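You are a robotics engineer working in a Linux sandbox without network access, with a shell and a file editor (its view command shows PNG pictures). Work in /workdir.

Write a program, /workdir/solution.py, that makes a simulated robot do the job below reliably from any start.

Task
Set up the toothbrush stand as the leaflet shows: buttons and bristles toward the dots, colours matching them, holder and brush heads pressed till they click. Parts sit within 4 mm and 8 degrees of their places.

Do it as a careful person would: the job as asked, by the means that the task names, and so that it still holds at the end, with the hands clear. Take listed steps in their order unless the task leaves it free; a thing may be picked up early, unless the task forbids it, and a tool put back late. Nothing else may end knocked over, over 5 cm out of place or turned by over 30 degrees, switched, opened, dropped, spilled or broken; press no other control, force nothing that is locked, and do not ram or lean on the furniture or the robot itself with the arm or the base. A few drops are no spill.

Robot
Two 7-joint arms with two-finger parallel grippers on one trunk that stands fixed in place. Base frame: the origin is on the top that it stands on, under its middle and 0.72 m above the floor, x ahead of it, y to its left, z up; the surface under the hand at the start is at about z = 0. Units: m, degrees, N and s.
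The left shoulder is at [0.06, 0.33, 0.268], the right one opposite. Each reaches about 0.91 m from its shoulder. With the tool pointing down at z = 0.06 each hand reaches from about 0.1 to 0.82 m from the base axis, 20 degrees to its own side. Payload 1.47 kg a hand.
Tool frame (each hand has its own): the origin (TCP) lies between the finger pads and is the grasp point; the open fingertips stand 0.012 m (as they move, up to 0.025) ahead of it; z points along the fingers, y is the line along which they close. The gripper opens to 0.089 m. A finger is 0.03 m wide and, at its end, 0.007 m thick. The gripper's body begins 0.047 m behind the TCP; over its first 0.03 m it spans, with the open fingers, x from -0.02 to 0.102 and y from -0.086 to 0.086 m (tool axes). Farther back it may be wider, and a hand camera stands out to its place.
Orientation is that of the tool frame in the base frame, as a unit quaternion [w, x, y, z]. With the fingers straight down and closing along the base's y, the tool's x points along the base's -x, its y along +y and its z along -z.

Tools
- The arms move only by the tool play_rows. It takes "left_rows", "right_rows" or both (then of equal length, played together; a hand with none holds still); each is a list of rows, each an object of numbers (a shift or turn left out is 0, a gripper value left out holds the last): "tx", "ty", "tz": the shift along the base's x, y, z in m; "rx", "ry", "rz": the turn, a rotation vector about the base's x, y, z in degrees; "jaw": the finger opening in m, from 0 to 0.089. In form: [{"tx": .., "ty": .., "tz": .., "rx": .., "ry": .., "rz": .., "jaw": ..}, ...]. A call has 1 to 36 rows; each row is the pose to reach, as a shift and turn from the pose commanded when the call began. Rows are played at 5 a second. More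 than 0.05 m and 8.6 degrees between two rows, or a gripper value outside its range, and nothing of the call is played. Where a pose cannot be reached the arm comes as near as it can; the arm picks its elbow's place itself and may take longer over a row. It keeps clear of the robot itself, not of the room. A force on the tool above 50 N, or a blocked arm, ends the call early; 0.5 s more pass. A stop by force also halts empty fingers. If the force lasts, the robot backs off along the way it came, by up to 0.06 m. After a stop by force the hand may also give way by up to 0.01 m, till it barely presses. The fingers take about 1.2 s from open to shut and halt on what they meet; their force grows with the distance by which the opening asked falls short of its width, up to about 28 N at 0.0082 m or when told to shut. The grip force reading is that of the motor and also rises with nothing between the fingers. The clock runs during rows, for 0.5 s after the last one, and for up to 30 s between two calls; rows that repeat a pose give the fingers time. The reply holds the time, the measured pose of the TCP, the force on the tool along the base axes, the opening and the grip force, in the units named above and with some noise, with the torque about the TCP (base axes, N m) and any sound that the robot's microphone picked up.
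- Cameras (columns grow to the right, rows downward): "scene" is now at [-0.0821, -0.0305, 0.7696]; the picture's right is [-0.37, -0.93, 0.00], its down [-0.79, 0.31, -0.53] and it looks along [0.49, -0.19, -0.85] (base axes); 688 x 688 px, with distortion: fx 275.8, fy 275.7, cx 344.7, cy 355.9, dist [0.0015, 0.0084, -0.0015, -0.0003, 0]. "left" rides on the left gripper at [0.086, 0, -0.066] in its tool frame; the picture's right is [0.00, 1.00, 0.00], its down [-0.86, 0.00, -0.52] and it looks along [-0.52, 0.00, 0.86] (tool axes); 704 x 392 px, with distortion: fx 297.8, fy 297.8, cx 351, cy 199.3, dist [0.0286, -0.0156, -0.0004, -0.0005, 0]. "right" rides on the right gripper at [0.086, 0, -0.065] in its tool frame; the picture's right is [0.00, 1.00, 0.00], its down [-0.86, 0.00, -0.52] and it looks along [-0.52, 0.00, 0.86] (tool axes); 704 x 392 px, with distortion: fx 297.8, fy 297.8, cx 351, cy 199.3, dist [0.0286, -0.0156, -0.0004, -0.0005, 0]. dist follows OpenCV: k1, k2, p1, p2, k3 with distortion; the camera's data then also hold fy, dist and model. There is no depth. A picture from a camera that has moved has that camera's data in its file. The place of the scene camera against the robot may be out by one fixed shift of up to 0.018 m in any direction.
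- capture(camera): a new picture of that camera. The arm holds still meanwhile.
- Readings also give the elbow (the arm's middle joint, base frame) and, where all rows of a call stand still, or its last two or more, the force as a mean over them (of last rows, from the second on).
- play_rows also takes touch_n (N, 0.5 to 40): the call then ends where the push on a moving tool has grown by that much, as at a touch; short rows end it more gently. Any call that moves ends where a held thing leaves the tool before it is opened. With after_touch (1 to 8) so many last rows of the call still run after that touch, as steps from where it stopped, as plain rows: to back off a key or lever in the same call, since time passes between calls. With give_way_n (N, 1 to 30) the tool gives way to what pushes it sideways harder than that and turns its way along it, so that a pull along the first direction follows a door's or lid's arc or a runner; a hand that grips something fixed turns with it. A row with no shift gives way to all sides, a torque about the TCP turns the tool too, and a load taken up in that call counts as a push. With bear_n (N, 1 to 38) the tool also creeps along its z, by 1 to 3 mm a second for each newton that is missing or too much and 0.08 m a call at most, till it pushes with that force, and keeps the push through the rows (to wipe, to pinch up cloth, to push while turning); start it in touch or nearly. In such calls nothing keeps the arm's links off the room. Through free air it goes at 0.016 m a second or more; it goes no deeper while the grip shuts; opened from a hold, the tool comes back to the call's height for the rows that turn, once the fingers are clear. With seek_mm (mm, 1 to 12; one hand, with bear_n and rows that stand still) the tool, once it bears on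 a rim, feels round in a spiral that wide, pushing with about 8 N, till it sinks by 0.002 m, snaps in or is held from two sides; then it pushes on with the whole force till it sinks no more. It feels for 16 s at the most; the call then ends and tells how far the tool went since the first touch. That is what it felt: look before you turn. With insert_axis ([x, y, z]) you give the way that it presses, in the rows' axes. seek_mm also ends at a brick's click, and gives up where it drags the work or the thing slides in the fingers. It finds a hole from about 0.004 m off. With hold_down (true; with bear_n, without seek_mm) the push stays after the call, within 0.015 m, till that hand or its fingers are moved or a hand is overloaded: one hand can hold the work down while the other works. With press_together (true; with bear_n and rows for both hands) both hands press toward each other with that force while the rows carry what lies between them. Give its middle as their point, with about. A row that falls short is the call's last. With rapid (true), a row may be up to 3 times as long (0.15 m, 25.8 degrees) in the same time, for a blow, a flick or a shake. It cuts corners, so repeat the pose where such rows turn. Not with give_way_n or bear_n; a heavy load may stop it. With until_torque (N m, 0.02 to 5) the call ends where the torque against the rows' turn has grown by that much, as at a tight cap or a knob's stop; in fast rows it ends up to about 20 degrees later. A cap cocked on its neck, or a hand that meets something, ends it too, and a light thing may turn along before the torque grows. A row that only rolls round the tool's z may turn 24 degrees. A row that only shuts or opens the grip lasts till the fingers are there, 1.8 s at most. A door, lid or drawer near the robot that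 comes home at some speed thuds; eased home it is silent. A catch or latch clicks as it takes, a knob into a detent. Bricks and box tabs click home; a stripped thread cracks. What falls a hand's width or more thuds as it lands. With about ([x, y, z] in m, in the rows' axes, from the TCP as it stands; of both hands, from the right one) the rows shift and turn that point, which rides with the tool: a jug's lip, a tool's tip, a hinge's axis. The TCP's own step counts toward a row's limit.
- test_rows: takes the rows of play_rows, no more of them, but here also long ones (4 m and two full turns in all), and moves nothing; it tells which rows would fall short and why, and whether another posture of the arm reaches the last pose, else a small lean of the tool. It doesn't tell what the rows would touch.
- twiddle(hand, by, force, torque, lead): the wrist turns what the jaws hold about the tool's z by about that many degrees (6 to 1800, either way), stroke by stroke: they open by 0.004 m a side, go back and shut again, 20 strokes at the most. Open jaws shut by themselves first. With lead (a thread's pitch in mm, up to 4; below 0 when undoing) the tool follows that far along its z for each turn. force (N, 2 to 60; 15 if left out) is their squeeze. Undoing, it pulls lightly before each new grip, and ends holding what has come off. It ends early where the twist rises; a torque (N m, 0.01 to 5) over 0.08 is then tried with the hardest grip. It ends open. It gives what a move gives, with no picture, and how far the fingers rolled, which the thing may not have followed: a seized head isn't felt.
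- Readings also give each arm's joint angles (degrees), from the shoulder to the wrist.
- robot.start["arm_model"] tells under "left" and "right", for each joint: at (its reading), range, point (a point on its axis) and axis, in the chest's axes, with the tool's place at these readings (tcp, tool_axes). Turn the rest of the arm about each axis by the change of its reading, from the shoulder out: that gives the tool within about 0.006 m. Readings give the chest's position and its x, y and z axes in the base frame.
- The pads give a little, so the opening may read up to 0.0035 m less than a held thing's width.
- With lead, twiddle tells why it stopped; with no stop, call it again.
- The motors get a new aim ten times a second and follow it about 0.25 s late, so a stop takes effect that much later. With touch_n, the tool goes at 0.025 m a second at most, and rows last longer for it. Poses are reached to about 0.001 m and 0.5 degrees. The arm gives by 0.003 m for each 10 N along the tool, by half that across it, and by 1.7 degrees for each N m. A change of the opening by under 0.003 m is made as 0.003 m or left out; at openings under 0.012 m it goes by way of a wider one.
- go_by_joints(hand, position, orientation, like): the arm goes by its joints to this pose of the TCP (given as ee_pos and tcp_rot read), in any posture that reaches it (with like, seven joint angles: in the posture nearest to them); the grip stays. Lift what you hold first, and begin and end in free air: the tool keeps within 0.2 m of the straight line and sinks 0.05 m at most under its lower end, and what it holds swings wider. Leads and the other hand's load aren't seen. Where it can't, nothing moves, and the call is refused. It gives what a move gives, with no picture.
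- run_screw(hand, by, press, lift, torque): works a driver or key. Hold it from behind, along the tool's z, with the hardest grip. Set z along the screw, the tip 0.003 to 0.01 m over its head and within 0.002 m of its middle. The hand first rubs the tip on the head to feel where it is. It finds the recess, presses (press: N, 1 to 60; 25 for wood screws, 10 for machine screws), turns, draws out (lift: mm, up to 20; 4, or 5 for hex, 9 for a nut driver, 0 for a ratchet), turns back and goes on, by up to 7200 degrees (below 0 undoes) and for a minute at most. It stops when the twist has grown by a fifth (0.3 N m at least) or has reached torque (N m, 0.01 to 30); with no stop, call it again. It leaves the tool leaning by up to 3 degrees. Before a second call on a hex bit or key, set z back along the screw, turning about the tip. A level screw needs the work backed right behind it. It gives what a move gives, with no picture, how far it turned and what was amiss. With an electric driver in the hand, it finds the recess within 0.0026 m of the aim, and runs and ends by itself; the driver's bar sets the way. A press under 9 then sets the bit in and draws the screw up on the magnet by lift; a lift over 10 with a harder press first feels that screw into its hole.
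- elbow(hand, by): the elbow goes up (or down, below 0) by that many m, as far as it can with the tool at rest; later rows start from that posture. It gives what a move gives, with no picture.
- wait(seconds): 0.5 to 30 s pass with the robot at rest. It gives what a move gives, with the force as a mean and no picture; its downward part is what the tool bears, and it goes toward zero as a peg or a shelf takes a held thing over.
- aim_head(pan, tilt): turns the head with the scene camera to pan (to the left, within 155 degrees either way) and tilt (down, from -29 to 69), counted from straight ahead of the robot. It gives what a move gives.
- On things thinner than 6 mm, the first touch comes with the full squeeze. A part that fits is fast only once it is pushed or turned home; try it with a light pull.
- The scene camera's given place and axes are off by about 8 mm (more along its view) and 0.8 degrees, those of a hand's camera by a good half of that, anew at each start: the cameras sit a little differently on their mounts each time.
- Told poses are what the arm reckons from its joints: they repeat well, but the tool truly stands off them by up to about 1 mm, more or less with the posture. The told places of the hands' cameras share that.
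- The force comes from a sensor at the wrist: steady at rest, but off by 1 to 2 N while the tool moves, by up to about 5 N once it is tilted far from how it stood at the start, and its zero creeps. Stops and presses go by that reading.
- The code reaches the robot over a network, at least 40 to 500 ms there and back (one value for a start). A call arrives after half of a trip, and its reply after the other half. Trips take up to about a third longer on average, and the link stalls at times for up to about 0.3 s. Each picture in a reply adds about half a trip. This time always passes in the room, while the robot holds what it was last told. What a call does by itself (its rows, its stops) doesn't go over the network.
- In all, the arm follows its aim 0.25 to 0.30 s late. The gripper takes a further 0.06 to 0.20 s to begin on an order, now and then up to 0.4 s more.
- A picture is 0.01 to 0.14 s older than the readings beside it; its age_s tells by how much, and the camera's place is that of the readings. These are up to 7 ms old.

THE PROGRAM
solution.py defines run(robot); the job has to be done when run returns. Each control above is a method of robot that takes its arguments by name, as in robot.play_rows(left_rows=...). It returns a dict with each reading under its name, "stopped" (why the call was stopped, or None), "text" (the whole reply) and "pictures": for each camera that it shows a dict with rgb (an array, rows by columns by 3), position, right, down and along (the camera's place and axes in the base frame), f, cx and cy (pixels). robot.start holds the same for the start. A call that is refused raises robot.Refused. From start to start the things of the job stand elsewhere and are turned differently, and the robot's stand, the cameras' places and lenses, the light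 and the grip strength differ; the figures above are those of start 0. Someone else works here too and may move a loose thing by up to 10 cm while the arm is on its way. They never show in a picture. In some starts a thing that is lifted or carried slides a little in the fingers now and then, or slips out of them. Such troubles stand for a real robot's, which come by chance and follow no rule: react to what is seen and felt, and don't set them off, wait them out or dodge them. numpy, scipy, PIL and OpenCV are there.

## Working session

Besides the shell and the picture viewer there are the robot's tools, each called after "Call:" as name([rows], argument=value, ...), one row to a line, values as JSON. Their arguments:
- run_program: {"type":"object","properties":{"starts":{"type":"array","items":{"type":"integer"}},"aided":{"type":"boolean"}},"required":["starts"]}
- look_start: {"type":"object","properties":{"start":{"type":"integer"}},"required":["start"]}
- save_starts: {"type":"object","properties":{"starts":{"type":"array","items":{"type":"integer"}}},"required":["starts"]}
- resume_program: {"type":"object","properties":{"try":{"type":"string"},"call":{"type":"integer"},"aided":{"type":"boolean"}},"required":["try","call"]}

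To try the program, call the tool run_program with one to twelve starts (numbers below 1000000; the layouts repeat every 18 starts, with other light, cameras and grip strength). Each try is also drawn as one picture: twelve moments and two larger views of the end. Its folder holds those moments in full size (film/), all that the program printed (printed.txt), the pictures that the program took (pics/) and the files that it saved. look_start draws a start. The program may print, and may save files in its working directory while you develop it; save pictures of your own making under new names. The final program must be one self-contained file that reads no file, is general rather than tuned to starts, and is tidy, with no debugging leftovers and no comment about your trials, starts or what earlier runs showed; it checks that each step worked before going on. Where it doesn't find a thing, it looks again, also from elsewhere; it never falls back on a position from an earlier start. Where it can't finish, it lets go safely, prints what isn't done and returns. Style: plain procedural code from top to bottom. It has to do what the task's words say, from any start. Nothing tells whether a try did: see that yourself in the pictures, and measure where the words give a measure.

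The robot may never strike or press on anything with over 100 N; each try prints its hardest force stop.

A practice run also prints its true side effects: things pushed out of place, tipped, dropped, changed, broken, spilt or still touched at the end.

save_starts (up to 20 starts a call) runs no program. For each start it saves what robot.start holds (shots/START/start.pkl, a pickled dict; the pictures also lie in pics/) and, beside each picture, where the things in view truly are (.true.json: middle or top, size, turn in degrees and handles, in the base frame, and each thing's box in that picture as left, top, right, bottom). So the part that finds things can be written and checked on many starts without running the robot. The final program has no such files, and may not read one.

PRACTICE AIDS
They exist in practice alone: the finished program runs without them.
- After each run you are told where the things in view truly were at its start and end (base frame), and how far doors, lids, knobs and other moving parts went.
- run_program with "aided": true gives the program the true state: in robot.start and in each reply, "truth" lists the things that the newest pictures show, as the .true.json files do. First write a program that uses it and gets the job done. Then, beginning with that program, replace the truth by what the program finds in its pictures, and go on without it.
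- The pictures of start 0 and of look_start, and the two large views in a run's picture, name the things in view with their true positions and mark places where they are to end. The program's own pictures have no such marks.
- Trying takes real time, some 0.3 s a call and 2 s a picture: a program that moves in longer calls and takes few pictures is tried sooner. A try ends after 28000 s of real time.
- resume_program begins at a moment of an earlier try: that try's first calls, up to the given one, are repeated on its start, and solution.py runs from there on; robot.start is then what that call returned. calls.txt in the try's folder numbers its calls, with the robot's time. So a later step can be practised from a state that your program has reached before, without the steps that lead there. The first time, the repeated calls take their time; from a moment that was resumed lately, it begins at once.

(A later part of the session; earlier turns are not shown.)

```bash
cd /workdir && wc -l src/*.py && ls runs
```

```text
   73 src/a_head.py
  131 src/b_shapes.py
  362 src/c_vision.py
  227 src/d_motion.py
  153 src/e_find.py
  315 src/f_job.py
 1261 total
002_start1
003_start1
004_start1
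005_start1
006_start19
007_start1
007_start2
007_start4
007_start6
008_start18
008_start20
008_start21
008_start23
008_start26
008_start29
008_start31
008_start35
009_start26
010_start19
011_start1
011_start14
012_start1
012_start14
013_start1
013_start14
```

```bash
cd /workdir && cat src/a_head.py src/b_shapes.py
```

```text
"""Sets up the toothbrush stand: holder, tube, timer, tumbler, handles, rings, heads, covers.

Lengths are in metres (shapes are written in millimetres), angles in degrees.
A pose is a pair (position, rotation matrix) in the robot's base frame.
"""
import cv2
import numpy as np
from scipy.spatial import ConvexHull
from scipy.spatial.transform import Rotation


class Record:
    """A bundle of named values."""

    def __init__(self, **values):
        self.__dict__.update(values)


class Trouble(Exception):
    """A step did not work out."""


HANDS = ("left", "right")
state = Record()

# ---------------------------------------------------------------- geometry

UP = np.array([0.0, 0.0, 1.0])
LEVEL = np.eye(3)
STANDING = (np.zeros(3), LEVEL)


def turn(axis, degrees):
    return Rotation.from_euler(axis, degrees, degrees=True).as_matrix()


def mm(*values):
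    return np.array(values, float) / 1000


def put(pose, points):
    """Points given in the frame of a pose, in the frame that the pose is given in."""
    return points @ pose[1].T + pose[0]


def chain(a, b):
    return put(a, b[0]), a[1] @ b[1]


def invert(pose):
    return -pose[1].T @ pose[0], pose[1].T


def shifted(pose, shift):
    return pose[0] + shift, pose[1]


def nudged(pose, step):
    """The pose after a shift and a turn (radians) that are given in its own axes."""
    return chain(pose, (step[:3], Rotation.from_rotvec(step[3:]).as_matrix()))


def angle_between(a, b):
    return np.degrees(Rotation.from_matrix(a @ b.T).magnitude())


def heading(vector):
    return np.degrees(np.arctan2(vector[1], vector[0]))


def distance(a, b):
    return float(np.linalg.norm(a - b))

# ---------------------------------------------------------------- the things and their shapes

def rounded(z, a, b, r, x=0, y=0, bulge=1):
    """A level outline from its height, half width, half depth, corner radius and middle, in mm."""
    rise = np.sin(np.radians(np.linspace(0, 90, 7))) ** (1 / bulge)
    u, v = a - min(r, a) * (1 - rise[::-1]), b - min(r, b) * (1 - rise)
    return np.c_[np.r_[u, -u[::-1], -u, u[::-1]] + x, np.r_[v, v[::-1], -v, -v[::-1]] + y, np.full(28, z)] / 1000


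def solid(colours, *sections):
    """A convex piece that is spanned by level outlines."""
    points = np.vstack([rounded(*section) for section in sections])
    planes = np.unique(ConvexHull(points).equations.round(6), axis=0)
    return Record(colours=colours, points=points, planes=planes, facing=None)


def round_solid(colours, *sections):
    """A turned piece from heights and radii."""
    return solid(colours, *[(z, r, r, r) for z, r in sections])


def mark(colours, section, facing=LEVEL):
    """A flat patch, or the mouth of a hole, that shows from one side only."""
    return Record(colours=colours, points=rounded(*section) @ facing.T, facing=facing[:, 2])


def disc(colours, z, r, x=0, y=0):
    return mark(colours, (z, r, r, r, x, y))


def solids(shape):
    return [piece for piece in shape if piece.facing is None]


def outside_by(piece, points):
    """About how far points lie outside of a piece; negative within it."""
    return (points @ piece.planes[:, :3].T + piece.planes[:, 3]).max(-1)


def corners(thing):
    return np.vstack([piece.points for piece in solids(thing.shape)])


DOTS = {"blue": -87, "red": -29, "yellow": 29, "purple": 87}        # each dot's place along the row

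SHAPES = {
    "base": [solid("white", (0, 125, 66, 12.8), (26, 125, 66, 12.8)),
             disc("hollow", 26, 25.6, -78, 31), mark("hollow", (26, 53, 23.5, 4.8, 50, 31))]
    + [mark("hollow", (26, 15, 12.5, 8.3, x, -28)) for x in DOTS.values()]
    + [disc(colour, 26, 6.3, x, -53) for colour, x in DOTS.items()],
    "leaflet": [solid("white", (0, 210, 1, 0, 0, -95), (267, 210, 1, 0, 0, 51)),
                solid("", (3, 205, 90, 0), (255, 205, 1, 0, 0, 51))],
    "post": [round_solid("", (0, 52), (75, 52)), solid("", (60, 95, 32, 9, -50), (105, 95, 32, 9, -50)),
             solid("", (105, 35, 25, 9, -45), (700, 40, 25, 9, -70))],
    "pedestal": [round_solid("", (0, 64), (12, 64)), round_solid("", (12, 48), (330, 48)),
                 solid("", (10, 30, 30, 9, -70), (60, 30, 30, 9, -70))],
    "bottle": [round_solid("teal", (0, 29), (30, 29)), round_solid("white", (30, 29), (82, 29)),
               round_solid("teal", (82, 29), (92, 29), (127, 15)), round_solid("white", (127, 17), (150, 17))],
    "rack": [solid("wood", (0, 104.4, 49.5, 1), (8, 104.4, 49.5, 1))],
    "holder": [solid("green", (0, 52.5, 23, 6), (36, 52.5, 23, 6)),
               disc("hollow", 36, 15.2, -22), disc("hollow", 36, 12.1, 28)],
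    "tube": [round_solid("teal", (0, 13.6), (21, 13.6)),
             solid("white", (21, 13.9, 14.3, 99), (38, 14.8, 13.1, 99)),
             solid("teal", (38, 14.8, 13.1, 99), (85, 17.9, 5.8, 99)),
             solid("white", (85, 17.9, 5.8, 99), (112, 20.7, 0.6, 99))],
    "timer": [round_solid("orange", (0, 11.3), (11.8, 11.3)), round_solid("", (11.8, 8), (63.2, 8)),
              round_solid("orange", (63.2, 11.3), (74, 11.3), (75, 10.3))],
    "tumbler": [round_solid("green", (0, 24.3), (74.8, 29.1)), disc("hollow", 74.8, 26)],
    "handle": [solid("white", *[(z, 14.6 * size, 12.1 * size, 99, 0, 0, 1.5)
                                for z, size in ((0, 0.86), (3.5, 1), (76, 1), (101, 0.93), (115, 0.735))]),
               round_solid("any", (115, 2.1), (139.3, 2.1), (140, 1.4)),
               mark("hollow", (12, 6.5, 27, 0, 0, 57), turn("x", 90))],
    "head": [round_solid("white", (0, 7.45), (14.8, 6.55), (38, 3.35)), round_solid("white", (38, 3.35), (47.5, 2.7)),
             solid("white", (47.5, 5.4, 2.1, 1.2, 0, 1.7), (67, 5.4, 2.1, 1.2, 0, 1.7), (68, 4.6, 1.3, 0.8, 0, 1.7)),
             solid("teal blue white", (49.2, 4.2, 5.2, 0.5, 0, -5.6), (64.9, 4.2, 5.2, 0.5, 0, -5.6))],
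}
for hue in DOTS:
    SHAPES[hue + " ring"] = [round_solid(hue, (0, 9.1), (8.1, 9.1)), disc("hollow", 8.1, 3.3)]
    SHAPES[hue + " cover"] = [solid(hue, (0, 8.2, 10.05, 3), (24.5, 8.2, 10.05, 3), (25.4, 7.3, 9.2, 3)),
                              mark("hollow", (0, 7, 8.8, 2), turn("x", 180))]


def new_thing(name, pose):
    return Record(name=name, kind=name.split()[-1], shape=SHAPES[name], pose=pose, host=None, failures=[])


def middle(thing):
    return put(thing.pose, (corners(thing).min(0) + corners(thing).max(0)) / 2)


def resting(name, side):
    """How a thing comes to lie, centred on the origin, when it falls on one of its sides."""
    points = corners(new_thing(name, STANDING))
    centre = (points.min(0) + points.max(0)) / 2
    leans = [turn("y", lean) @ side for lean in np.arange(-12, 12.1, 0.5)]
    axes = min(leans, key=lambda axes: -((points - centre) @ axes[2]).min())
    return -axes @ centre - UP * ((points - centre) @ axes[2]).min(), axes


def on_side(*rolls):
    return [turn("y", 90) @ turn("z", roll) for roll in rolls]


UPSIDE_DOWN = [turn("y", 180)]
SIDES = {"holder": on_side(90, 270) + UPSIDE_DOWN, "tube": on_side(90), "timer": on_side(0),
         "tumbler": on_side(0) + UPSIDE_DOWN, "handle": on_side(0, 90, 180, 270), "head": on_side(0, 180, 270),
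         "ring": on_side(0), "cover": on_side(0, 90) + UPSIDE_DOWN}


def fallen_poses(name):
    return [resting(name, side) for side in SIDES.get(name.split()[-1], [])]


def box_corners(low, high):
    return np.array([[x, y, z] for x in (low[0], high[0]) for y in (low[1], high[1]) for z in (low[2], high[2])])


def fingertip(opening):
    """How far the fingertips stand ahead of the TCP: the fingers ride on a linkage."""
    return np.sqrt(0.055 ** 2 - (opening / 2 - 0.009) ** 2) - 0.030


def finger_boxes(opening):
    """Boxes (low corner, high corner) in the tool frame round both fingers and their links."""
    tip, pad = fingertip(opening), opening / 2
    boxes = []
    for half, outer, start, end in mm((15.5, 7, 17, 0), (15.5, 12.5, 40, 17), (17, 21, 50, 38), (17, 42, 75, 50)):
        boxes.append((np.array([-half, pad, tip - start]), np.array([half, pad + outer, tip - end])))
        boxes.append((np.array([-half, -pad - outer, tip - start]), np.array([half, -pad, tip - end])))
    return boxes
```

```bash
cd /workdir && cat src/c_vision.py
```

```text
# ---------------------------------------------------------------- pictures and colours

CAMERA_AXES = np.array([[0, 1, 0], [-0.8556, 0, -0.5176], [-0.5176, 0, 0.8556]]).T
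CAMERA = (mm(86.5, 0, -66.7), Rotation.from_matrix(CAMERA_AXES).as_matrix())
TABLE_SHADE = np.array([0.39, 0.48, 0.61])      # the table top's colour against white

# Each colour is a stretch in the plane (log red/green, log blue/yellow) of a white-balanced picture.
HUES = {
    "white": ((0.01, -0.03), (-0.03, 0.05)), "table": ((-0.14, 0.20), (-0.22, 0.31)),
    "blue": ((-0.25, 0.47), (-0.60, 0.85)), "teal": ((-0.58, 0.36), (-1.20, 0.62)),
    "green": ((-0.24, 0.08), (-0.42, 0.13)), "purple": ((0.10, 0.30), (0.30, 0.45)),
    "red": ((0.42, -0.12), (1.30, -0.55)), "orange": ((0.38, -0.52), (0.60, -1.15)),
    "yellow": ((0.07, -0.58), (0.12, -1.20)), "wood": ((0.08, -0.19), (0.14, -0.38)),
}


def hue_tables():
    """For each colour, how much of each place in the colour plane belongs to it."""
    grid = np.stack(np.meshgrid(*[np.linspace(-1.6, 1.6, 256)] * 2, indexing="ij"), -1)
    gaps = []
    for start, end in np.array(list(HUES.values())):
        along = np.clip((grid - start) @ (end - start) / np.sum((end - start) ** 2), 0, 1)
        gaps.append(np.linalg.norm(grid - start - along[..., None] * (end - start), axis=-1))
    weights = np.exp(-(np.array(gaps) - np.min(gaps, 0)) / 0.03)
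    return dict(zip(HUES, (weights / weights.sum(0)).astype(np.float32)))


HUE_TABLES = hue_tables()


def table_colour(rgb):
    pixels = rgb[::4, ::4].reshape(-1, 3).astype(float)
    red, green, blue = pixels.T
    bluish = (blue > 1.1 * red) & (blue > 0.98 * green) & (green > red) & (green > 50) & (green < 160)
    return np.median(pixels[bluish], 0) if bluish.mean() > 0.1 else None


def likeness(view, pixels, colours):
    """How far (0 to 1) each pixel has one of these colours."""
    level = np.log((pixels + np.float32(8)) / (state.white[view.hand] + 8))
    red, green, blue = level[..., 0], level[..., 1], level[..., 2]
    light = (red + green + blue) / 3
    if colours == "black":
        return np.clip((-1.05 - light) / 0.25, 0, 1)
    cell = [np.clip((v + 1.6) * 80, 0, 255).astype(np.intp) for v in (red - green, blue - (red + green) / 2)]
    total = 0
    for name in colours.split():
        darkest = {"white": -1.35, "wood": -1.1, "table": -1.1}.get(name, -2.4)
        total = total + HUE_TABLES[name][cell[0], cell[1]] * np.clip((light - darkest) / 0.2 + 1, 0, 1)
    return total


def camera_pose(view):
    return chain(view.tool, state.mount[view.hand])


def project(view, points):
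    """Pixel places of points; those behind the camera land far outside of the picture."""
    local = put(invert(camera_pose(view)), points)
    depth = np.maximum(local[..., 2], 1e-3)
    x, y = np.clip(local[..., 0] / depth, -1.7, 1.7), np.clip(local[..., 1] / depth, -1.2, 1.2)
    k1, k2, p1, p2 = view.dist[:4]
    r2 = x * x + y * y
    grow = 1 + r2 * (k1 + k2 * r2)
    u = view.cx + view.fx * (x * grow + 2 * p1 * x * y + p2 * (r2 + 2 * x * x))
    v = view.cy + view.fy * (y * grow + p1 * (r2 + 2 * y * y) + 2 * p2 * x * y)
    return np.stack([u, v], -1)


def sample(image, places):
    places = places.astype(np.float32)
    return cv2.remap(image, places[..., 0], places[..., 1], cv2.INTER_LINEAR)


def new_view(hand, picture, position, opening):
    """A picture with the tool's pose and a mask of the pixels that the fingers leave free."""
    axes = np.array([picture["right"], picture["down"], picture["along"]]).T
    view = Record(
        hand=hand, rgb=np.ascontiguousarray(picture["rgb"]), opening=opening,
        tool=(np.array(position), Rotation.from_matrix(axes @ CAMERA[1].T).as_matrix()),
        fx=picture["f"], fy=picture["fy"], cx=picture["cx"], cy=picture["cy"], dist=picture["dist"])
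    table = table_colour(view.rgb)
    if table is not None and len(state.tables[hand]) < 12:
        state.tables[hand].append(table)
        state.white[hand] = (np.median(state.tables[hand], 0) / TABLE_SHADE).astype(np.float32)
    mask_fingers(view)
    return view


def mask_fingers(view):
    view.free = np.zeros(view.rgb.shape[:2], np.uint8)
    view.free[3:-3, 3:-3] = 1
    for low, high in finger_boxes(view.opening):
        outline = cv2.convexHull(np.round(project(view, put(view.tool, box_corners(low, high)))).astype(np.int32))
        cv2.fillConvexPoly(view.free, outline, 0)
    view.free = cv2.erode(view.free, np.ones((5, 5), np.uint8))


# ---------------------------------------------------------------- fitting shapes to pictures

def behind(piece, eye, points):
    """Which of these points a piece hides from the eye."""
    start = piece.planes[:, :3] @ eye + piece.planes[:, 3] + 3e-4
    rate = (points - eye) @ piece.planes[:, :3].T + 1e-12
    crossing = -start / rate
    return np.where(rate < 0, crossing, 0).max(1) < np.where(rate > 0, crossing, 1).min(1, initial=1)


def in_the_way(view, thing):
    """The other things that may hide some of this one, each with the eye's place in its frame."""
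    eye = camera_pose(view)[0]

    def cone(other):
        rays = put(other.pose, corners(other)[::3]) - eye
        rays /= np.linalg.norm(rays, axis=1, keepdims=True)
        axis = rays.mean(0) / np.linalg.norm(rays.mean(0))
        return axis, np.arccos(min((rays @ axis).min(), 1))

    axis, spread = cone(thing)
    near = []
    for other in state.things:
        other_axis, other_spread = cone(other)
        if other is not thing and np.arccos(min(axis @ other_axis, 1)) < spread + other_spread:
            near.append(other)
    return near


def outlines(view, thing, others):
    """For each piece of a thing: the points of its outline that the camera sees, with their outward directions."""
    eye = camera_pose(view)[0]
    for piece in thing.shape:
        sight = put(invert(thing.pose), eye) - piece.points[0]
        if not piece.colours or piece.facing is not None and sight @ piece.facing < 0.2 * np.linalg.norm(sight):
            continue
        points = put(thing.pose, piece.points)
        places = project(view, points).astype(np.float32)
        order = cv2.convexHull(places, returnPoints=False)[:, 0]
        sides = np.roll(places[order], -1, 0) - places[order]
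        lengths = np.linalg.norm(sides, axis=1) + 1e-6
        ends = np.cumsum(lengths)
        count = int(np.clip(ends[-1] / 2.5, 8, 110))
        at = (np.arange(count) + 0.5) * ends[-1] / count
        side = np.searchsorted(ends, at)
        back = ((ends[side] - at) / lengths[side])[:, None]
        rim = back * points[order[side]] + (1 - back) * points[order[(side + 1) % len(order)]]
        spots = project(view, rim)
        shown = sample(view.free, spots[None])[0] > 0
        for other in [thing] + others:
            frame = invert(other.pose)
            for cover in solids(other.shape):
                if shown.any() and not (cover is piece and other is thing):
                    shown[shown] = ~behind(cover, put(frame, eye), put(frame, rim[shown]))
        if shown.any():
            yield piece, rim[shown], spots[shown], (sides[:, ::-1] * [1, -1] / lengths[:, None])[side[shown]]


def find_edges(view, piece, spots, normals, reach):
    """How far (pixels) along each normal the piece's edge lies in the picture, and how clear that edge is."""
    steps = np.arange(-reach - 8, reach + 3.01, 0.5)
    line = spots[:, None] + steps[:, None] * normals[:, None]
    beside = 0.8 * normals[:, None, ::-1] * [1, -1]
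    profile = sum(sample(view.rgb, line + k * beside).astype(np.float32) for k in (-1, 0, 1)) / 3

    def at(values, pixels=0):
        return values[:, 16 + int(2 * pixels):len(steps) - 6 + int(2 * pixels)]

    change = (at(profile, 0.5) - at(profile, -0.5)) * (200 / state.white[view.hand])
    slope, trust = np.linalg.norm(change, axis=-1), 0.6
    if piece.colours == "hollow":
        slope, trust = np.maximum(change.sum(-1), 0) / 3 ** 0.5, 1 - likeness(view, at(profile, 1), "black")
    elif piece.colours != "any":
        like = likeness(view, profile, piece.colours)
        inside = np.max([(at(like, -2) + at(like, -3)) / 2, 0.7 * at(like, -5), 0.5 * at(like, -8)], 0)
        trust = inside * (1 - 0.4 * (at(like, 2) + at(like, 3)))
    offsets = at(steps[None])[0]
    peak = np.zeros_like(slope, bool)
    peak[:, 1:-1] = (slope[:, 1:-1] >= slope[:, :-2]) & (slope[:, 1:-1] > slope[:, 2:])
    clear = np.minimum(slope / 12, 3) ** 0.7 * trust * peak * (slope > 3) * (sample(view.free, at(line)) > 0)
    best = np.clip(np.argmax(clear * np.exp(-0.5 * (offsets / reach) ** 2), 1), 1, len(offsets) - 2)
    rows = np.arange(len(spots))
    before, top, after = (slope[rows, best + k] for k in (-1, 0, 1))
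    fine = np.clip((before - after) / (2 * (before - 2 * top + after) - 1e-6), -0.5, 0.5)
    return offsets[best] + 0.5 * fine, np.clip(clear[rows, best] / 0.5 - 0.2, 0, 1)


def measure(view, thing, others, reach):
    """Outline points, how their pixels move outward per metre, the misses (pixels) and their weights."""
    found = [(rim, spots, normals, *find_edges(view, piece, spots, normals, reach))
             for piece, rim, spots, normals in outlines(view, thing, others)]
    if not found:
        return np.zeros((0, 3)), np.zeros((0, 3)), np.zeros(0), np.zeros(0)
    rim, spots, normals, miss, weight = map(np.concatenate, zip(*found))
    moved = project(view, rim[:, None] + 1e-4 * LEVEL) - spots[:, None]
    return rim, np.einsum("nij,nj->ni", moved, normals) / 1e-4, miss, weight


def lever(pose, points, rates):
    """How the outline's pixels move with a shift and a turn of the pose in its own axes."""
    return np.hstack([rates @ pose[1], np.cross(points - pose[0], rates) @ pose[1]])


def robust_step(rates, miss, weight, slack, pull, scale):
    """Least squares that discounts stray edges; each unknown is drawn toward pull, to within its slack."""
    step = np.zeros(len(slack))
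    for loose in (4, 2, 1, 1, 1):
        share = weight / (1 + ((miss - rates @ step) / (scale * loose)) ** 2) ** 2
        step = np.linalg.solve(rates.T * share @ rates + np.diag(slack ** -2.0), rates.T * share @ miss + pull / slack ** 2)
    return step


def riders(thing):
    """The parts that have been set on a thing, and those on them."""
    return [found for part in state.things if part.host is thing for found in [part] + riders(part)]


def place(thing, pose):
    """Gives a thing a new pose; what has been set on it goes along."""
    change = chain(pose, invert(thing.pose))
    for member in [thing] + riders(thing):
        position, axes = chain(change, member.pose)
        member.pose = position, Rotation.from_matrix(axes).as_matrix()


def fit(views, thing, slack, reaches=(6, 3, 2), axes=None):
    """Moves a thing, with its riders, till the outline meets the pictures; gives the share of it that does.

    slack: by how much it may give, as a shift (mm) and a turn (degrees) along the axes (its own, if none).
    """
    slack = np.r_[mm(*slack[:3]), np.radians(slack[3:])] + 1e-7
    sights = [(view, member, in_the_way(view, member)) for view in views for member in [thing] + riders(thing)]
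    gone, support = np.zeros(6), 0.0
    for reach in reaches:
        found = [measure(*sight, reach) for sight in sights]
        if sum(len(rim) for rim, *_ in found) < 8:
            return 0.0
        points, rates, miss, weight = map(np.concatenate, zip(*found))
        frame = thing.pose if axes is None else (thing.pose[0], axes)
        rates = lever(frame, points, rates)
        step = robust_step(rates, miss, weight, slack, -gone, reach / 2.5)
        place(thing, chain(nudged(frame, step), chain(invert(frame), thing.pose)))
        gone = gone + step
        support = float(np.mean(weight * (np.abs(miss - rates @ step) < 1)))
    return support


def refit(views, thing, slack, least, shifts=()):
    """Brings a thing's pose up to date, if the pictures show at least this share of its outline near there."""
    before, trials = thing.pose, []
    for shift, reaches in [(0, (3, 2, 2))] + [(shift, (9, 5, 3, 2)) for shift in shifts]:
        place(thing, shifted(before, shift))
        trials.append((fit(views, thing, slack, reaches, LEVEL) - 0.03 * len(reaches[3:]), thing.pose))
        if trials[-1][0] > 0.85:
            break
    support, pose = max(trials, key=lambda trial: trial[0])
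    place(thing, pose if support > least else before)
    return support > least


def share_in_view(view, thing):
    return sample(view.free, project(view, put(thing.pose, corners(thing)))[None]).mean()


def best_views(views, thing, count):
    """The views that show most of the thing from nearest by."""
    worth = [share_in_view(view, thing) ** 2 / distance(view.tool[0], thing.pose[0]) for view in views]
    return [views[k] for k in np.argsort(worth)[::-1][:count] if worth[k] > 0.1]


def calibrate(views, things, reaches):
    """Finds how the cameras truly sit on the hands, together with the poses of these things."""
    slack = np.r_[np.tile([0.005] * 3 + [0.01] * 3, 2), np.tile([0.01, 0.01, 1e-7, 1e-7, 1e-7, 0.1], len(things))]
    for reach in reaches:
        rows = []
        for view in views:
            for k, thing in enumerate(things):
                points, rates, miss, weight = measure(view, thing, in_the_way(view, thing), reach)
                block = np.zeros((len(miss), 2 + len(things), 6))
                block[:, HANDS.index(view.hand)] = -lever(camera_pose(view), points, rates)
                block[:, 2 + k] = lever(thing.pose, points, rates)
                rows.append((block.reshape(len(miss), len(slack)), miss, weight))
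        steps = robust_step(*map(np.concatenate, zip(*rows)), slack, 0 * slack, reach / 2.5).reshape(-1, 6)
        for hand, step in zip(HANDS, steps):
            state.mount[hand] = nudged(state.mount[hand], step)
        for thing, step in zip(things, steps[2:]):
            thing.pose = nudged(thing.pose, step)
    for view in views:
        mask_fingers(view)


# ---------------------------------------------------------------- searching the table

TRIAL_TURNS = {"base": [0, 180], "holder": [0, 180], "handle": range(0, 360, 60), "head": range(0, 360, 90),
               "tube": [0, 60, 120], "cover": [0, 60, 120]}


def colour_map(views, colours, points):
    """How well the views agree that there is something of these colours at each point."""
    if colours == "no table":
        return np.clip(1 - 6 * colour_map(views, "table", points), 0, 1)
    total, weights = 0, 1.5
    for view in views:
        places = project(view, points)
        weight = sample(view.free, places) / np.sum((points - view.tool[0]) ** 2, -1).clip(0.04)
        total = total + weight * likeness(view, sample(view.rgb, places), colours)
        weights = weights + weight
    return (total / weights).astype(np.float32)


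def level_grid(centre, radius, cell, z):
    steps = np.arange(-int(radius / cell), int(radius / cell) + 1) * cell
    x, y = np.meshgrid(centre[0] + steps, centre[1] + steps, indexing="ij")
    return np.dstack([x, y, np.full_like(x, z)]).astype(np.float32)


def likely_spots(views, thing, rest, centre, radius, count):
    """Where, and turned how, a thing that rests like this matches the colours in the views best."""
    size = np.linalg.norm(put(rest, corners(thing))[:, :2], axis=1).max()
    cell = np.clip(size / 20, 0.0025, 0.008)
    yaws = np.arange(0, 360, 10 if size > 0.04 else 45)
    scores = layers = 0
    for piece in solids(thing.shape):
        low, high = np.sort(put(rest, piece.points)[:, 2])[[0, -1]]
        for z in np.linspace(low, high, 2 * int((high - low) / 0.04) + 3)[1::2] if piece.colours not in ("", "any") else []:
            stencil = put(invert(rest), level_grid((0, 0), size + 5 * cell, cell, z))
            inside = outside_by(piece, stencil) < cell / 2
            gap = np.min([outside_by(other, stencil) for other in solids(thing.shape)], 0)
            around = (gap > 1.5 * cell) & (gap < 4.5 * cell)
            kernel = (inside / inside.sum() - around / around.sum()).astype(np.float32)
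            seen = colour_map(views, piece.colours, level_grid(centre, radius, cell, z))
            layers += 1
            turns = [cv2.getRotationMatrix2D([len(kernel) // 2] * 2, float(yaw), 1) for yaw in yaws]
            scores = scores + np.array([cv2.filter2D(seen, -1, cv2.warpAffine(kernel, t, kernel.shape)) for t in turns])
    best, grid = scores.max(0), level_grid(centre, radius, cell, 0).astype(float)
    for _ in range(count):
        i, j = np.unravel_index(best.argmax(), best.shape)
        yield (grid[i, j], turn("z", yaws[scores[:, i, j].argmax()])), best[i, j] / layers
        best[np.linalg.norm(grid - grid[i, j], axis=-1) < max(0.015, size / 2)] = -9


def overlaps(thing):
    middles = put(thing.pose, np.array([piece.points.mean(0) for piece in solids(thing.shape)]))
    return any(outside_by(piece, put(invert(other.pose), middles)).min() < 0.001
               for other in state.things if other is not thing for piece in solids(other.shape))


def search(views, name, rest, centre, radius, count):
    """Things of this name that the views may show resting like this near a place."""
    found = []
    turns = TRIAL_TURNS.get(name.split()[-1], [0]) if abs(rest[1][2, 2]) > 0.9 else [0, 180]
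    for spot, match in likely_spots(views, new_thing(name, rest), rest, centre, radius, count):
        trials = []
        for yaw in turns if match > 0.1 else []:
            thing = new_thing(name, chain((spot[0], turn("z", yaw) @ spot[1]), rest))
            near = best_views(views, thing, 5)
            if near and not overlaps(thing):
                fit(near[:3], thing, (10, 10, 0, 0, 0, 30), (8, 5, 3), LEVEL)
                thing.support = fit(near, thing, (5, 5, 0, 0, 0, 20), (3, 2), LEVEL)
                trials.append(thing)
        if trials:
            found.append(max(trials, key=lambda thing: thing.support))
            found[-1].match = match
    return found
```

```bash
cd /workdir && cat src/d_motion.py src/e_find.py
```

```text
# ---------------------------------------------------------------- moving the arms

SIDE = {"left": 1, "right": -1}
SHOULDER = {hand: np.array([0.06, 0.33 * SIDE[hand], 0.268]) for hand in HANDS}
WIDE = 0.089
WRIST = 0.25            # from the TCP back to the wrist
REACH = 0.705           # from the shoulder to the wrist


def other_hand(hand):
    return HANDS[1 - HANDS.index(hand)]


def tool(yaw, tilt=0):
    """Fingers down and leaning by tilt toward yaw; the camera is on the other side."""
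    return turn("z", yaw) @ turn("y", -tilt) @ np.diag([-1.0, 1.0, -1.0])


def reading(hand):
    w, x, y, z = state.reply[hand + "_tcp_rot"]
    return np.array(state.reply[hand + "_ee_pos"]), Rotation.from_quat([x, y, z, w]).as_matrix()


def opening(hand):
    return state.reply[hand + "_opening"]


def to_polar(hand, pose):
    """Radius and bearing from the shoulder, height, twist of the wrist against the bearing, and tilt."""
    offset = pose[0] - SHOULDER[hand]
    yaw = heading(pose[1][:, 1]) - 90
    ahead, _, up = turn("z", -yaw) @ pose[1][:, 2]
    return np.array([np.hypot(*offset[:2]), heading(offset), pose[0][2], (yaw - heading(offset)) % 360,
                     heading((-up, ahead))])


def from_polar(hand, radius, bearing, z, twist, tilt):
    return np.r_[SHOULDER[hand][:2] + radius * turn("z", bearing)[:2, 0], z], tool(bearing + twist, tilt)


def wrist_offset(hand, pose):
    return pose[0] - WRIST * pose[1][:, 2] - SHOULDER[hand]


def drawn_in(hand, pose):
    """The pose, brought nearer to the shoulder if the arm is too short for it."""
    wrist = wrist_offset(hand, pose)
    share = np.sqrt(REACH ** 2 - wrist[2] ** 2) / np.hypot(*wrist[:2])
    return shifted(pose, np.r_[wrist[:2], 0] * min(share - 1, 0))


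def line(start, goal, step=0.045):
    shift, spin = goal[0] - start[0], Rotation.from_matrix(goal[1] @ start[1].T).as_rotvec()
    count = int(max(np.linalg.norm(shift) / step, np.degrees(np.linalg.norm(spin)) / 8.3)) + 1
    return [(start[0] + shift * k / count, Rotation.from_rotvec(spin * k / count).as_matrix() @ start[1])
            for k in range(1, count + 1)]


def rows_for(hand, poses, longest_turn):
    """Rows for the poses, up to the one that is turned farther than this from the hand's aim."""
    position, axes = state.aim[hand]
    rows, spin = [], np.zeros(3)
    for p, r in poses:
        short = Rotation.from_matrix(r @ axes.T).as_rotvec(degrees=True)
        spin = min(short, short * (1 - 360 / (np.linalg.norm(short) + 1e-9)), key=lambda way: distance(way, spin))
        if np.linalg.norm(spin) > longest_turn:
            break
        rows.append(dict(zip(("tx", "ty", "tz", "rx", "ry", "rz"), np.r_[p - position, spin].tolist())))
    return rows


def reachable(hand, poses):
    """Asks the robot whether the arm can go through these poses."""
    kept = [poses[k] for k in np.unique(np.linspace(0, len(poses) - 1, 36).round().astype(int))]
    try:
        return "fall short" not in state.robot.test_rows(**{hand + "_rows": rows_for(hand, kept, 290)})["text"]
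    except state.robot.Refused:
        return False


def play(hand, poses, jaw=None, **options):
    """Plays one row for each pose; gives whether the hand arrived."""
    while poses:
        rows = [row if jaw is None else dict(row, jaw=float(jaw)) for row in rows_for(hand, poses[:36], 170)]
        last, poses = poses[len(rows) - 1], poses[len(rows):]
        state.reply = state.robot.play_rows(**{hand + "_rows": rows}, **options)
        state.heard += str(state.reply.get("heard", ""))
        position, axes = reading(hand)
        kept_axes = angle_between(axes, last[1]) < 1.5
        if state.reply["stopped"] or "bear_n" in options or not kept_axes or distance(position, last[0]) > 0.004:
            state.aim[hand] = position, last[1] if kept_axes else axes
            return False
        state.aim[hand] = last
    return True


def move(hand, goal, step=0.045, **options):
    """Goes straight to a pose, by step a row, and comes to rest there."""
    return play(hand, line(state.aim[hand], goal, step) + [goal] * 2, **options)


def rise(hand, height, step=0.01):
    return move(hand, drawn_in(hand, shifted(state.aim[hand], UP * height)), step)


def set_jaw(hand, width):
    play(hand, [state.aim[hand]] * 2, jaw=np.clip(width, 0, WIDE))


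def look(hand):
    picture = state.robot.capture(camera=hand)["pictures"][hand]
    return new_view(hand, picture, reading(hand)[0], opening(hand))


# ---------------------------------------------------------------- keeping clear

def surface(shape):
    """Points all over the outside of a shape."""
    found = []
    for piece in solids(shape):
        size = np.ptp(piece.points, axis=0).max()
        step = np.clip(size / 35, 0.003, 0.012)
        shares = np.linspace(0, 1, int(size / step) + 2)
        weights = np.array([(a, b, 1 - a - b) for a in shares for b in shares if a + b < 1.001])
        points = (weights @ piece.points[ConvexHull(piece.points).simplices]).reshape(-1, 3)
        found.append(points[np.unique((points / step).round() @ [1, 1e3, 1e6], return_index=True)[1]])
    return np.vstack(found)


SURFACES = {name: surface(shape) for name, shape in SHAPES.items()}
SURFACES["leaflet"] *= [1.03, 1.08, 1.03]
BODY_BOXES = [(mm(-24, -56, -80), mm(24, 56, -47)), (mm(-42, -56, -170), mm(42, 56, -80)),
              (mm(66, -24, -100), mm(115, 24, -44)), (mm(30, -18, -145), mm(100, 18, -80)),
              (mm(-60, -60, -320), mm(60, 60, -170))]


def obstacles(leave_out=None):
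    return np.vstack([put(thing.pose, SURFACES[thing.name]) for thing in state.things if thing is not leave_out])


def hand_bulk(*openings):
    """A bulk is a list of frames in the tool's frame, each with its boxes."""
    return [(STANDING, np.array(BODY_BOXES + [box for width in openings for box in finger_boxes(width)]))]


def load_bulk(part, grip):
    return [(grip, np.array([(piece.points.min(0), piece.points.max(0)) for piece in solids(part.shape)]))]


def clearance(points, pose, bulk):
    """The least distance (up to 5 cm) between the points and a bulk that rides with a pose."""
    least = 0.05
    for frame, boxes in bulk:
        local = put(invert(chain(pose, frame)), points)
        local = local[np.all((local > boxes.min((0, 1)) - least) & (local < boxes.max((0, 1)) + least), 1), None]
        gaps = np.maximum(np.maximum(boxes[:, 0] - local, local - boxes[:, 1]), 0)
        least = float(np.sqrt(np.sum(gaps ** 2, -1).min(initial=least ** 2)))
    return least


def lowest(pose, boxes):
    return min(put(pose, box_corners(*box))[:, 2].min() for box in boxes)


def sweep(hand, keys):
    """Poses through polar keys, a row apart."""
    poses = []
    for a, b in zip(keys, keys[1:]):
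        radius, bearing, z, twist, tilt = b - a
        length = np.linalg.norm([radius, np.radians(bearing) * max(a[0], b[0]), z])
        count = int(max(length / 0.04, np.hypot(bearing + twist, tilt) / 8)) + 1
        poses += [drawn_in(hand, from_polar(hand, *(a + (b - a) * k / count))) for k in range(1, count + 1)]
    return poses


def route(hand, start, goal, bulk, points, twist=180):
    """A free way up, round the shoulder and down again, as low as may be; twist tells how the wrist is wound."""
    a, b = to_polar(hand, start), to_polar(hand, goal)
    a[3] += 360 * round((twist - a[3]) / 360)
    floor = max(pose[0][2] + max(0.16 - lowest(chain(pose, frame), boxes), 0)
                for pose in (start, goal) for frame, boxes in bulk)
    for z in np.arange(floor, max(floor, 0.45) + 0.01, 0.03):
        above = [np.r_[key[:2], z, key[3:]] for key in (a, b)]
        ends = sweep(hand, [a, above[0]]), sweep(hand, [above[1], b])
        if min(clearance(points, pose, bulk) for pose in ends[1]) < 0.001:
            return None
        for via in ([], [0.3], [0.2]):
            middle = sweep(hand, [above[0]] + [np.r_[r, key[1:]] for r in via for key in above] + [above[1]])
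            if all(clearance(points, pose, bulk) > 0.022 for pose in middle):
                return [start] + ends[0] + ends[0][-1:] + middle + middle[-1:] + ends[1] + [goal]
    return None


def route_from_here(hand, goal, jaw):
    bulk = hand_bulk(opening(hand), jaw) + (load_bulk(state.held, state.grip) if state.held else [])
    twist = 180 + SIDE[hand] * state.reply[hand + "_joint angles"][6]
    return route(hand, state.aim[hand], goal, bulk, obstacles(state.held), twist)


def travel(hand, goal, jaw=None):
    """Takes the hand, and what it holds, to a pose by a free way."""
    way = route_from_here(hand, goal, opening(hand) if jaw is None else jaw)
    if way is None or not reachable(hand, way):
        raise Trouble("there is no free way for the %s hand" % hand)
    poses = [pose for a, b in zip(way, way[1:]) for pose in line(a, b, 0.049)]
    if not play(hand, poses + [goal] * 3, jaw):
        raise Trouble("the %s hand was stopped on its way" % hand)


def station(hand, radius, outward, z, twist, tilt):
    """A polar pose that is mirrored for the two hands."""
    return from_polar(hand, radius, SIDE[hand] * outward, z, SIDE[hand] * twist, tilt)


def park(hand):
    """Folds an arm up over its own side of the table."""
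    goal = station(hand, 0.25, 50 if hand == state.main else -10, 0.42, 180, 0)
    if distance(state.aim[hand][0], goal[0]) > 0.01:
        travel(hand, goal)


def use(hand):
    """Clears the field for one hand."""
    park(other_hand(hand))
    state.hand = hand


# ---------------------------------------------------------------- finding the things

FOUND = 0.45            # the share of its outline that a thing has to show
WANTED = {"rack": 1, "holder": 1, "tumbler": 1, "tube": 1, "timer": 1, "handle": 4, "head": 4,
          **{colour + kind: 1 for colour in DOTS for kind in (" cover", " ring")}}
MAIN_STATIONS = [(0.40, 25, 0.34, -25, -15), (0.50, 0, 0.34, -25, -15), (0.40, -35, 0.34, -25, -15),
                 (0.38, -65, 0.34, -60, -15), (0.38, -60, 0.34, -150, -15), (0.45, -25, 0.34, -180, -15),
                 (0.55, 5, 0.34, -180, -10), (0.45, 30, 0.34, -200, -10)]
OTHER_STATIONS = [(0.42, -65, 0.36, -100, -10), (0.45, -70, 0.36, -30, -10), (0.36, -60, 0.36, -25, 0)]


def view_pose(point, yaw, tilt, gap):
    """The tool's pose from which its camera has a point in clear view below the fingers."""
    axes = tool(yaw, tilt)
    return point - axes @ (gap * turn("y", -10) @ CAMERA[1][:, 2] + CAMERA[0]), axes


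def views_from(hand, poses, most=99):
    """Pictures from those of the poses that the hand can get to."""
    use(hand)
    views = []
    for pose in poses:
        try:
            if len(views) < most:
                travel(hand, pose, WIDE)
                views.append(look(hand))
        except Trouble:
            continue
    return views


def views_round(point, most=3, gap=0.35):
    views = []
    for hand in sorted(HANDS, key=lambda hand: abs(distance(point, SHOULDER[hand]) - 0.45) - 0.25 * (hand == state.main)):
        bearing = heading(point - SHOULDER[hand])
        poses = [view_pose(point, bearing + SIDE[hand] * twist, -15, gap) for twist in (290, 200, 110, 30, 155, 245)]
        if len(views) < most:
            views += views_from(hand, [drawn_in(hand, pose) for pose in poses], most - len(views))
    return views


def table_views(hand):
    return views_from(hand, [station(hand, *key) for key in (MAIN_STATIONS if hand == state.main else OTHER_STATIONS)])


def table_middle():
    return np.array([0.3, 0.2 * SIDE[state.main]])


def named(name):
    return [thing for thing in state.things if thing.name == name]


def find_base(views):
    """The base, as it shows to cameras whose true seats are not known yet."""
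    trials = []
    for pose, _ in likely_spots(views, new_thing("base", STANDING), STANDING, table_middle(), 0.75, 3):
        for yaw in (0, 180):
            base = new_thing("base", (pose[0], turn("z", yaw) @ pose[1]))
            for view in best_views(views, base, 2):
                trials.append((fit([view], base, (20, 20, 10, 1, 1, 10), (16, 10, 6, 3, 2)), base.pose))
    support, pose = max(trials, key=lambda trial: trial[0], default=(0, None))
    return new_thing("base", (pose[0] * [1, 1, 0], turn("z", heading(pose[1][:, 0])))) if support > 0.7 else None


def find_leaflet(views):
    """The leaflet stands on a patch of its size where no view shows the table, with table beside it."""
    patch = Record(shape=[solid("no table", (0, 210, 96, 0), (2, 210, 96, 0))])
    flanks = np.array([[mm(-240, -50, 0), mm(240, -50, 0)]])
    trials = []
    for pose, _ in likely_spots(views, patch, STANDING, table_middle(), 0.75, 5):
        for yaw in (0, 180):
            leaflet = new_thing("leaflet", (pose[0], turn("z", yaw) @ pose[1]))
            support = fit(best_views(views, leaflet, 8), leaflet, (20, 20, 0, 0, 0, 10), (16, 10, 6, 3))
            if support > 0.35 and colour_map(views, "table", put(leaflet.pose, flanks)).max() > 0.15:
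                trials.append((support, leaflet))
    return max(trials, key=lambda trial: trial[0], default=(0, None))[1]


def missing():
    return [name for name, count in WANTED.items() if len(named(name)) < count]


def places_for(name, centre, radius, fallen):
    """The ways in which a thing may rest, each with the middle and the radius of where it may."""
    floors = [(0, centre, radius)]
    if name.split()[-1] in ("ring", "head") or fallen:
        floors += [(corners(thing)[:, 2].max(), thing.pose[0], 0.13) for thing in named("rack") + named("base") * fallen]
    rests = [STANDING] + fallen_poses(name) * fallen
    return [(shifted(rest, UP * z), middle_at, within) for rest in rests for z, middle_at, within in floors]


def find_things(views, centre, radius, fallen):
    """Adds those of the missing things that the views show to the known ones, the surest first."""
    for name in missing():
        count = WANTED[name] - len(named(name)) + 3
        found = [thing for where in places_for(name, centre, radius, fallen) for thing in search(views, name, *where, count)]
        for thing in sorted(found, key=lambda thing: -thing.support ** 2 * thing.match):
            if name in missing() and thing.support > FOUND and thing.match > 0.25 and not overlaps(thing):
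                state.things.append(thing)


def review(views):
    """Forgets the loose things that the views don't show where they were."""
    for thing in [thing for thing in state.things if thing.name in WANTED and thing.host is None]:
        near = [view for view in best_views(views, thing, 3) if share_in_view(view, thing) > 0.9]
        if len(near) > 1 and not refit(near, thing, (2, 2, 0, 0, 0, 1), 0.3):
            state.things.remove(thing)


def look_again(point):
    """Looks round a place, and then over the whole table, till all things are accounted for."""
    views = views_round(point * [1, 1, 0])
    base = named("base")[0]
    near = best_views(views, base, 3)
    if near and not refit(near, base, (2, 2, 0, 0, 0, 1), FOUND):
        follow_base(views + views_round(base.pose[0]))
    review(views)
    find_things(views, point, 0.3, True)
    for hand in (state.main, other_hand(state.main)):
        if missing():
            views += table_views(hand)
            review(views)
            find_things(views, table_middle(), 0.75, True)


def follow_base(views):
    """Finds the base where it has been moved to, with all that is on it."""
    base = named("base")[0]
    before, trials = base.pose, []
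    for spot, _ in list(likely_spots(views, base, STANDING, before[0], 0.25, 4)):
        for yaw in (0, 180):
            place(base, (spot[0], turn("z", yaw) @ spot[1]))
            trials.append((fit(best_views(views, base, 3), base, (20, 20, 0, 0, 0, 10), (16, 10, 6, 3, 2)), base.pose))
    support, pose = max(trials, key=lambda trial: trial[0])
    place(base, pose if support > FOUND else before)


def survey():
    """Looks over the table with both hands and finds everything on it."""
    views = table_views(state.main)
    base = find_base(views)
    if base is None:
        raise Trouble("the base is not to be seen")
    state.things.append(base)
    calibrate(views, [base], (14, 10, 6, 3, 2))
    state.things.append(find_leaflet(views))
    views += views_round(base.pose[0], 4) + table_views(other_hand(state.main))
    calibrate(views, [base], (14, 10, 6, 3, 2))
    find_things(views, table_middle(), 0.75, False)
    calibrate(views, [thing for thing in state.things if thing.kind in ("base", "rack", "holder", "handle")], (3, 2))
    state.survey = views
```

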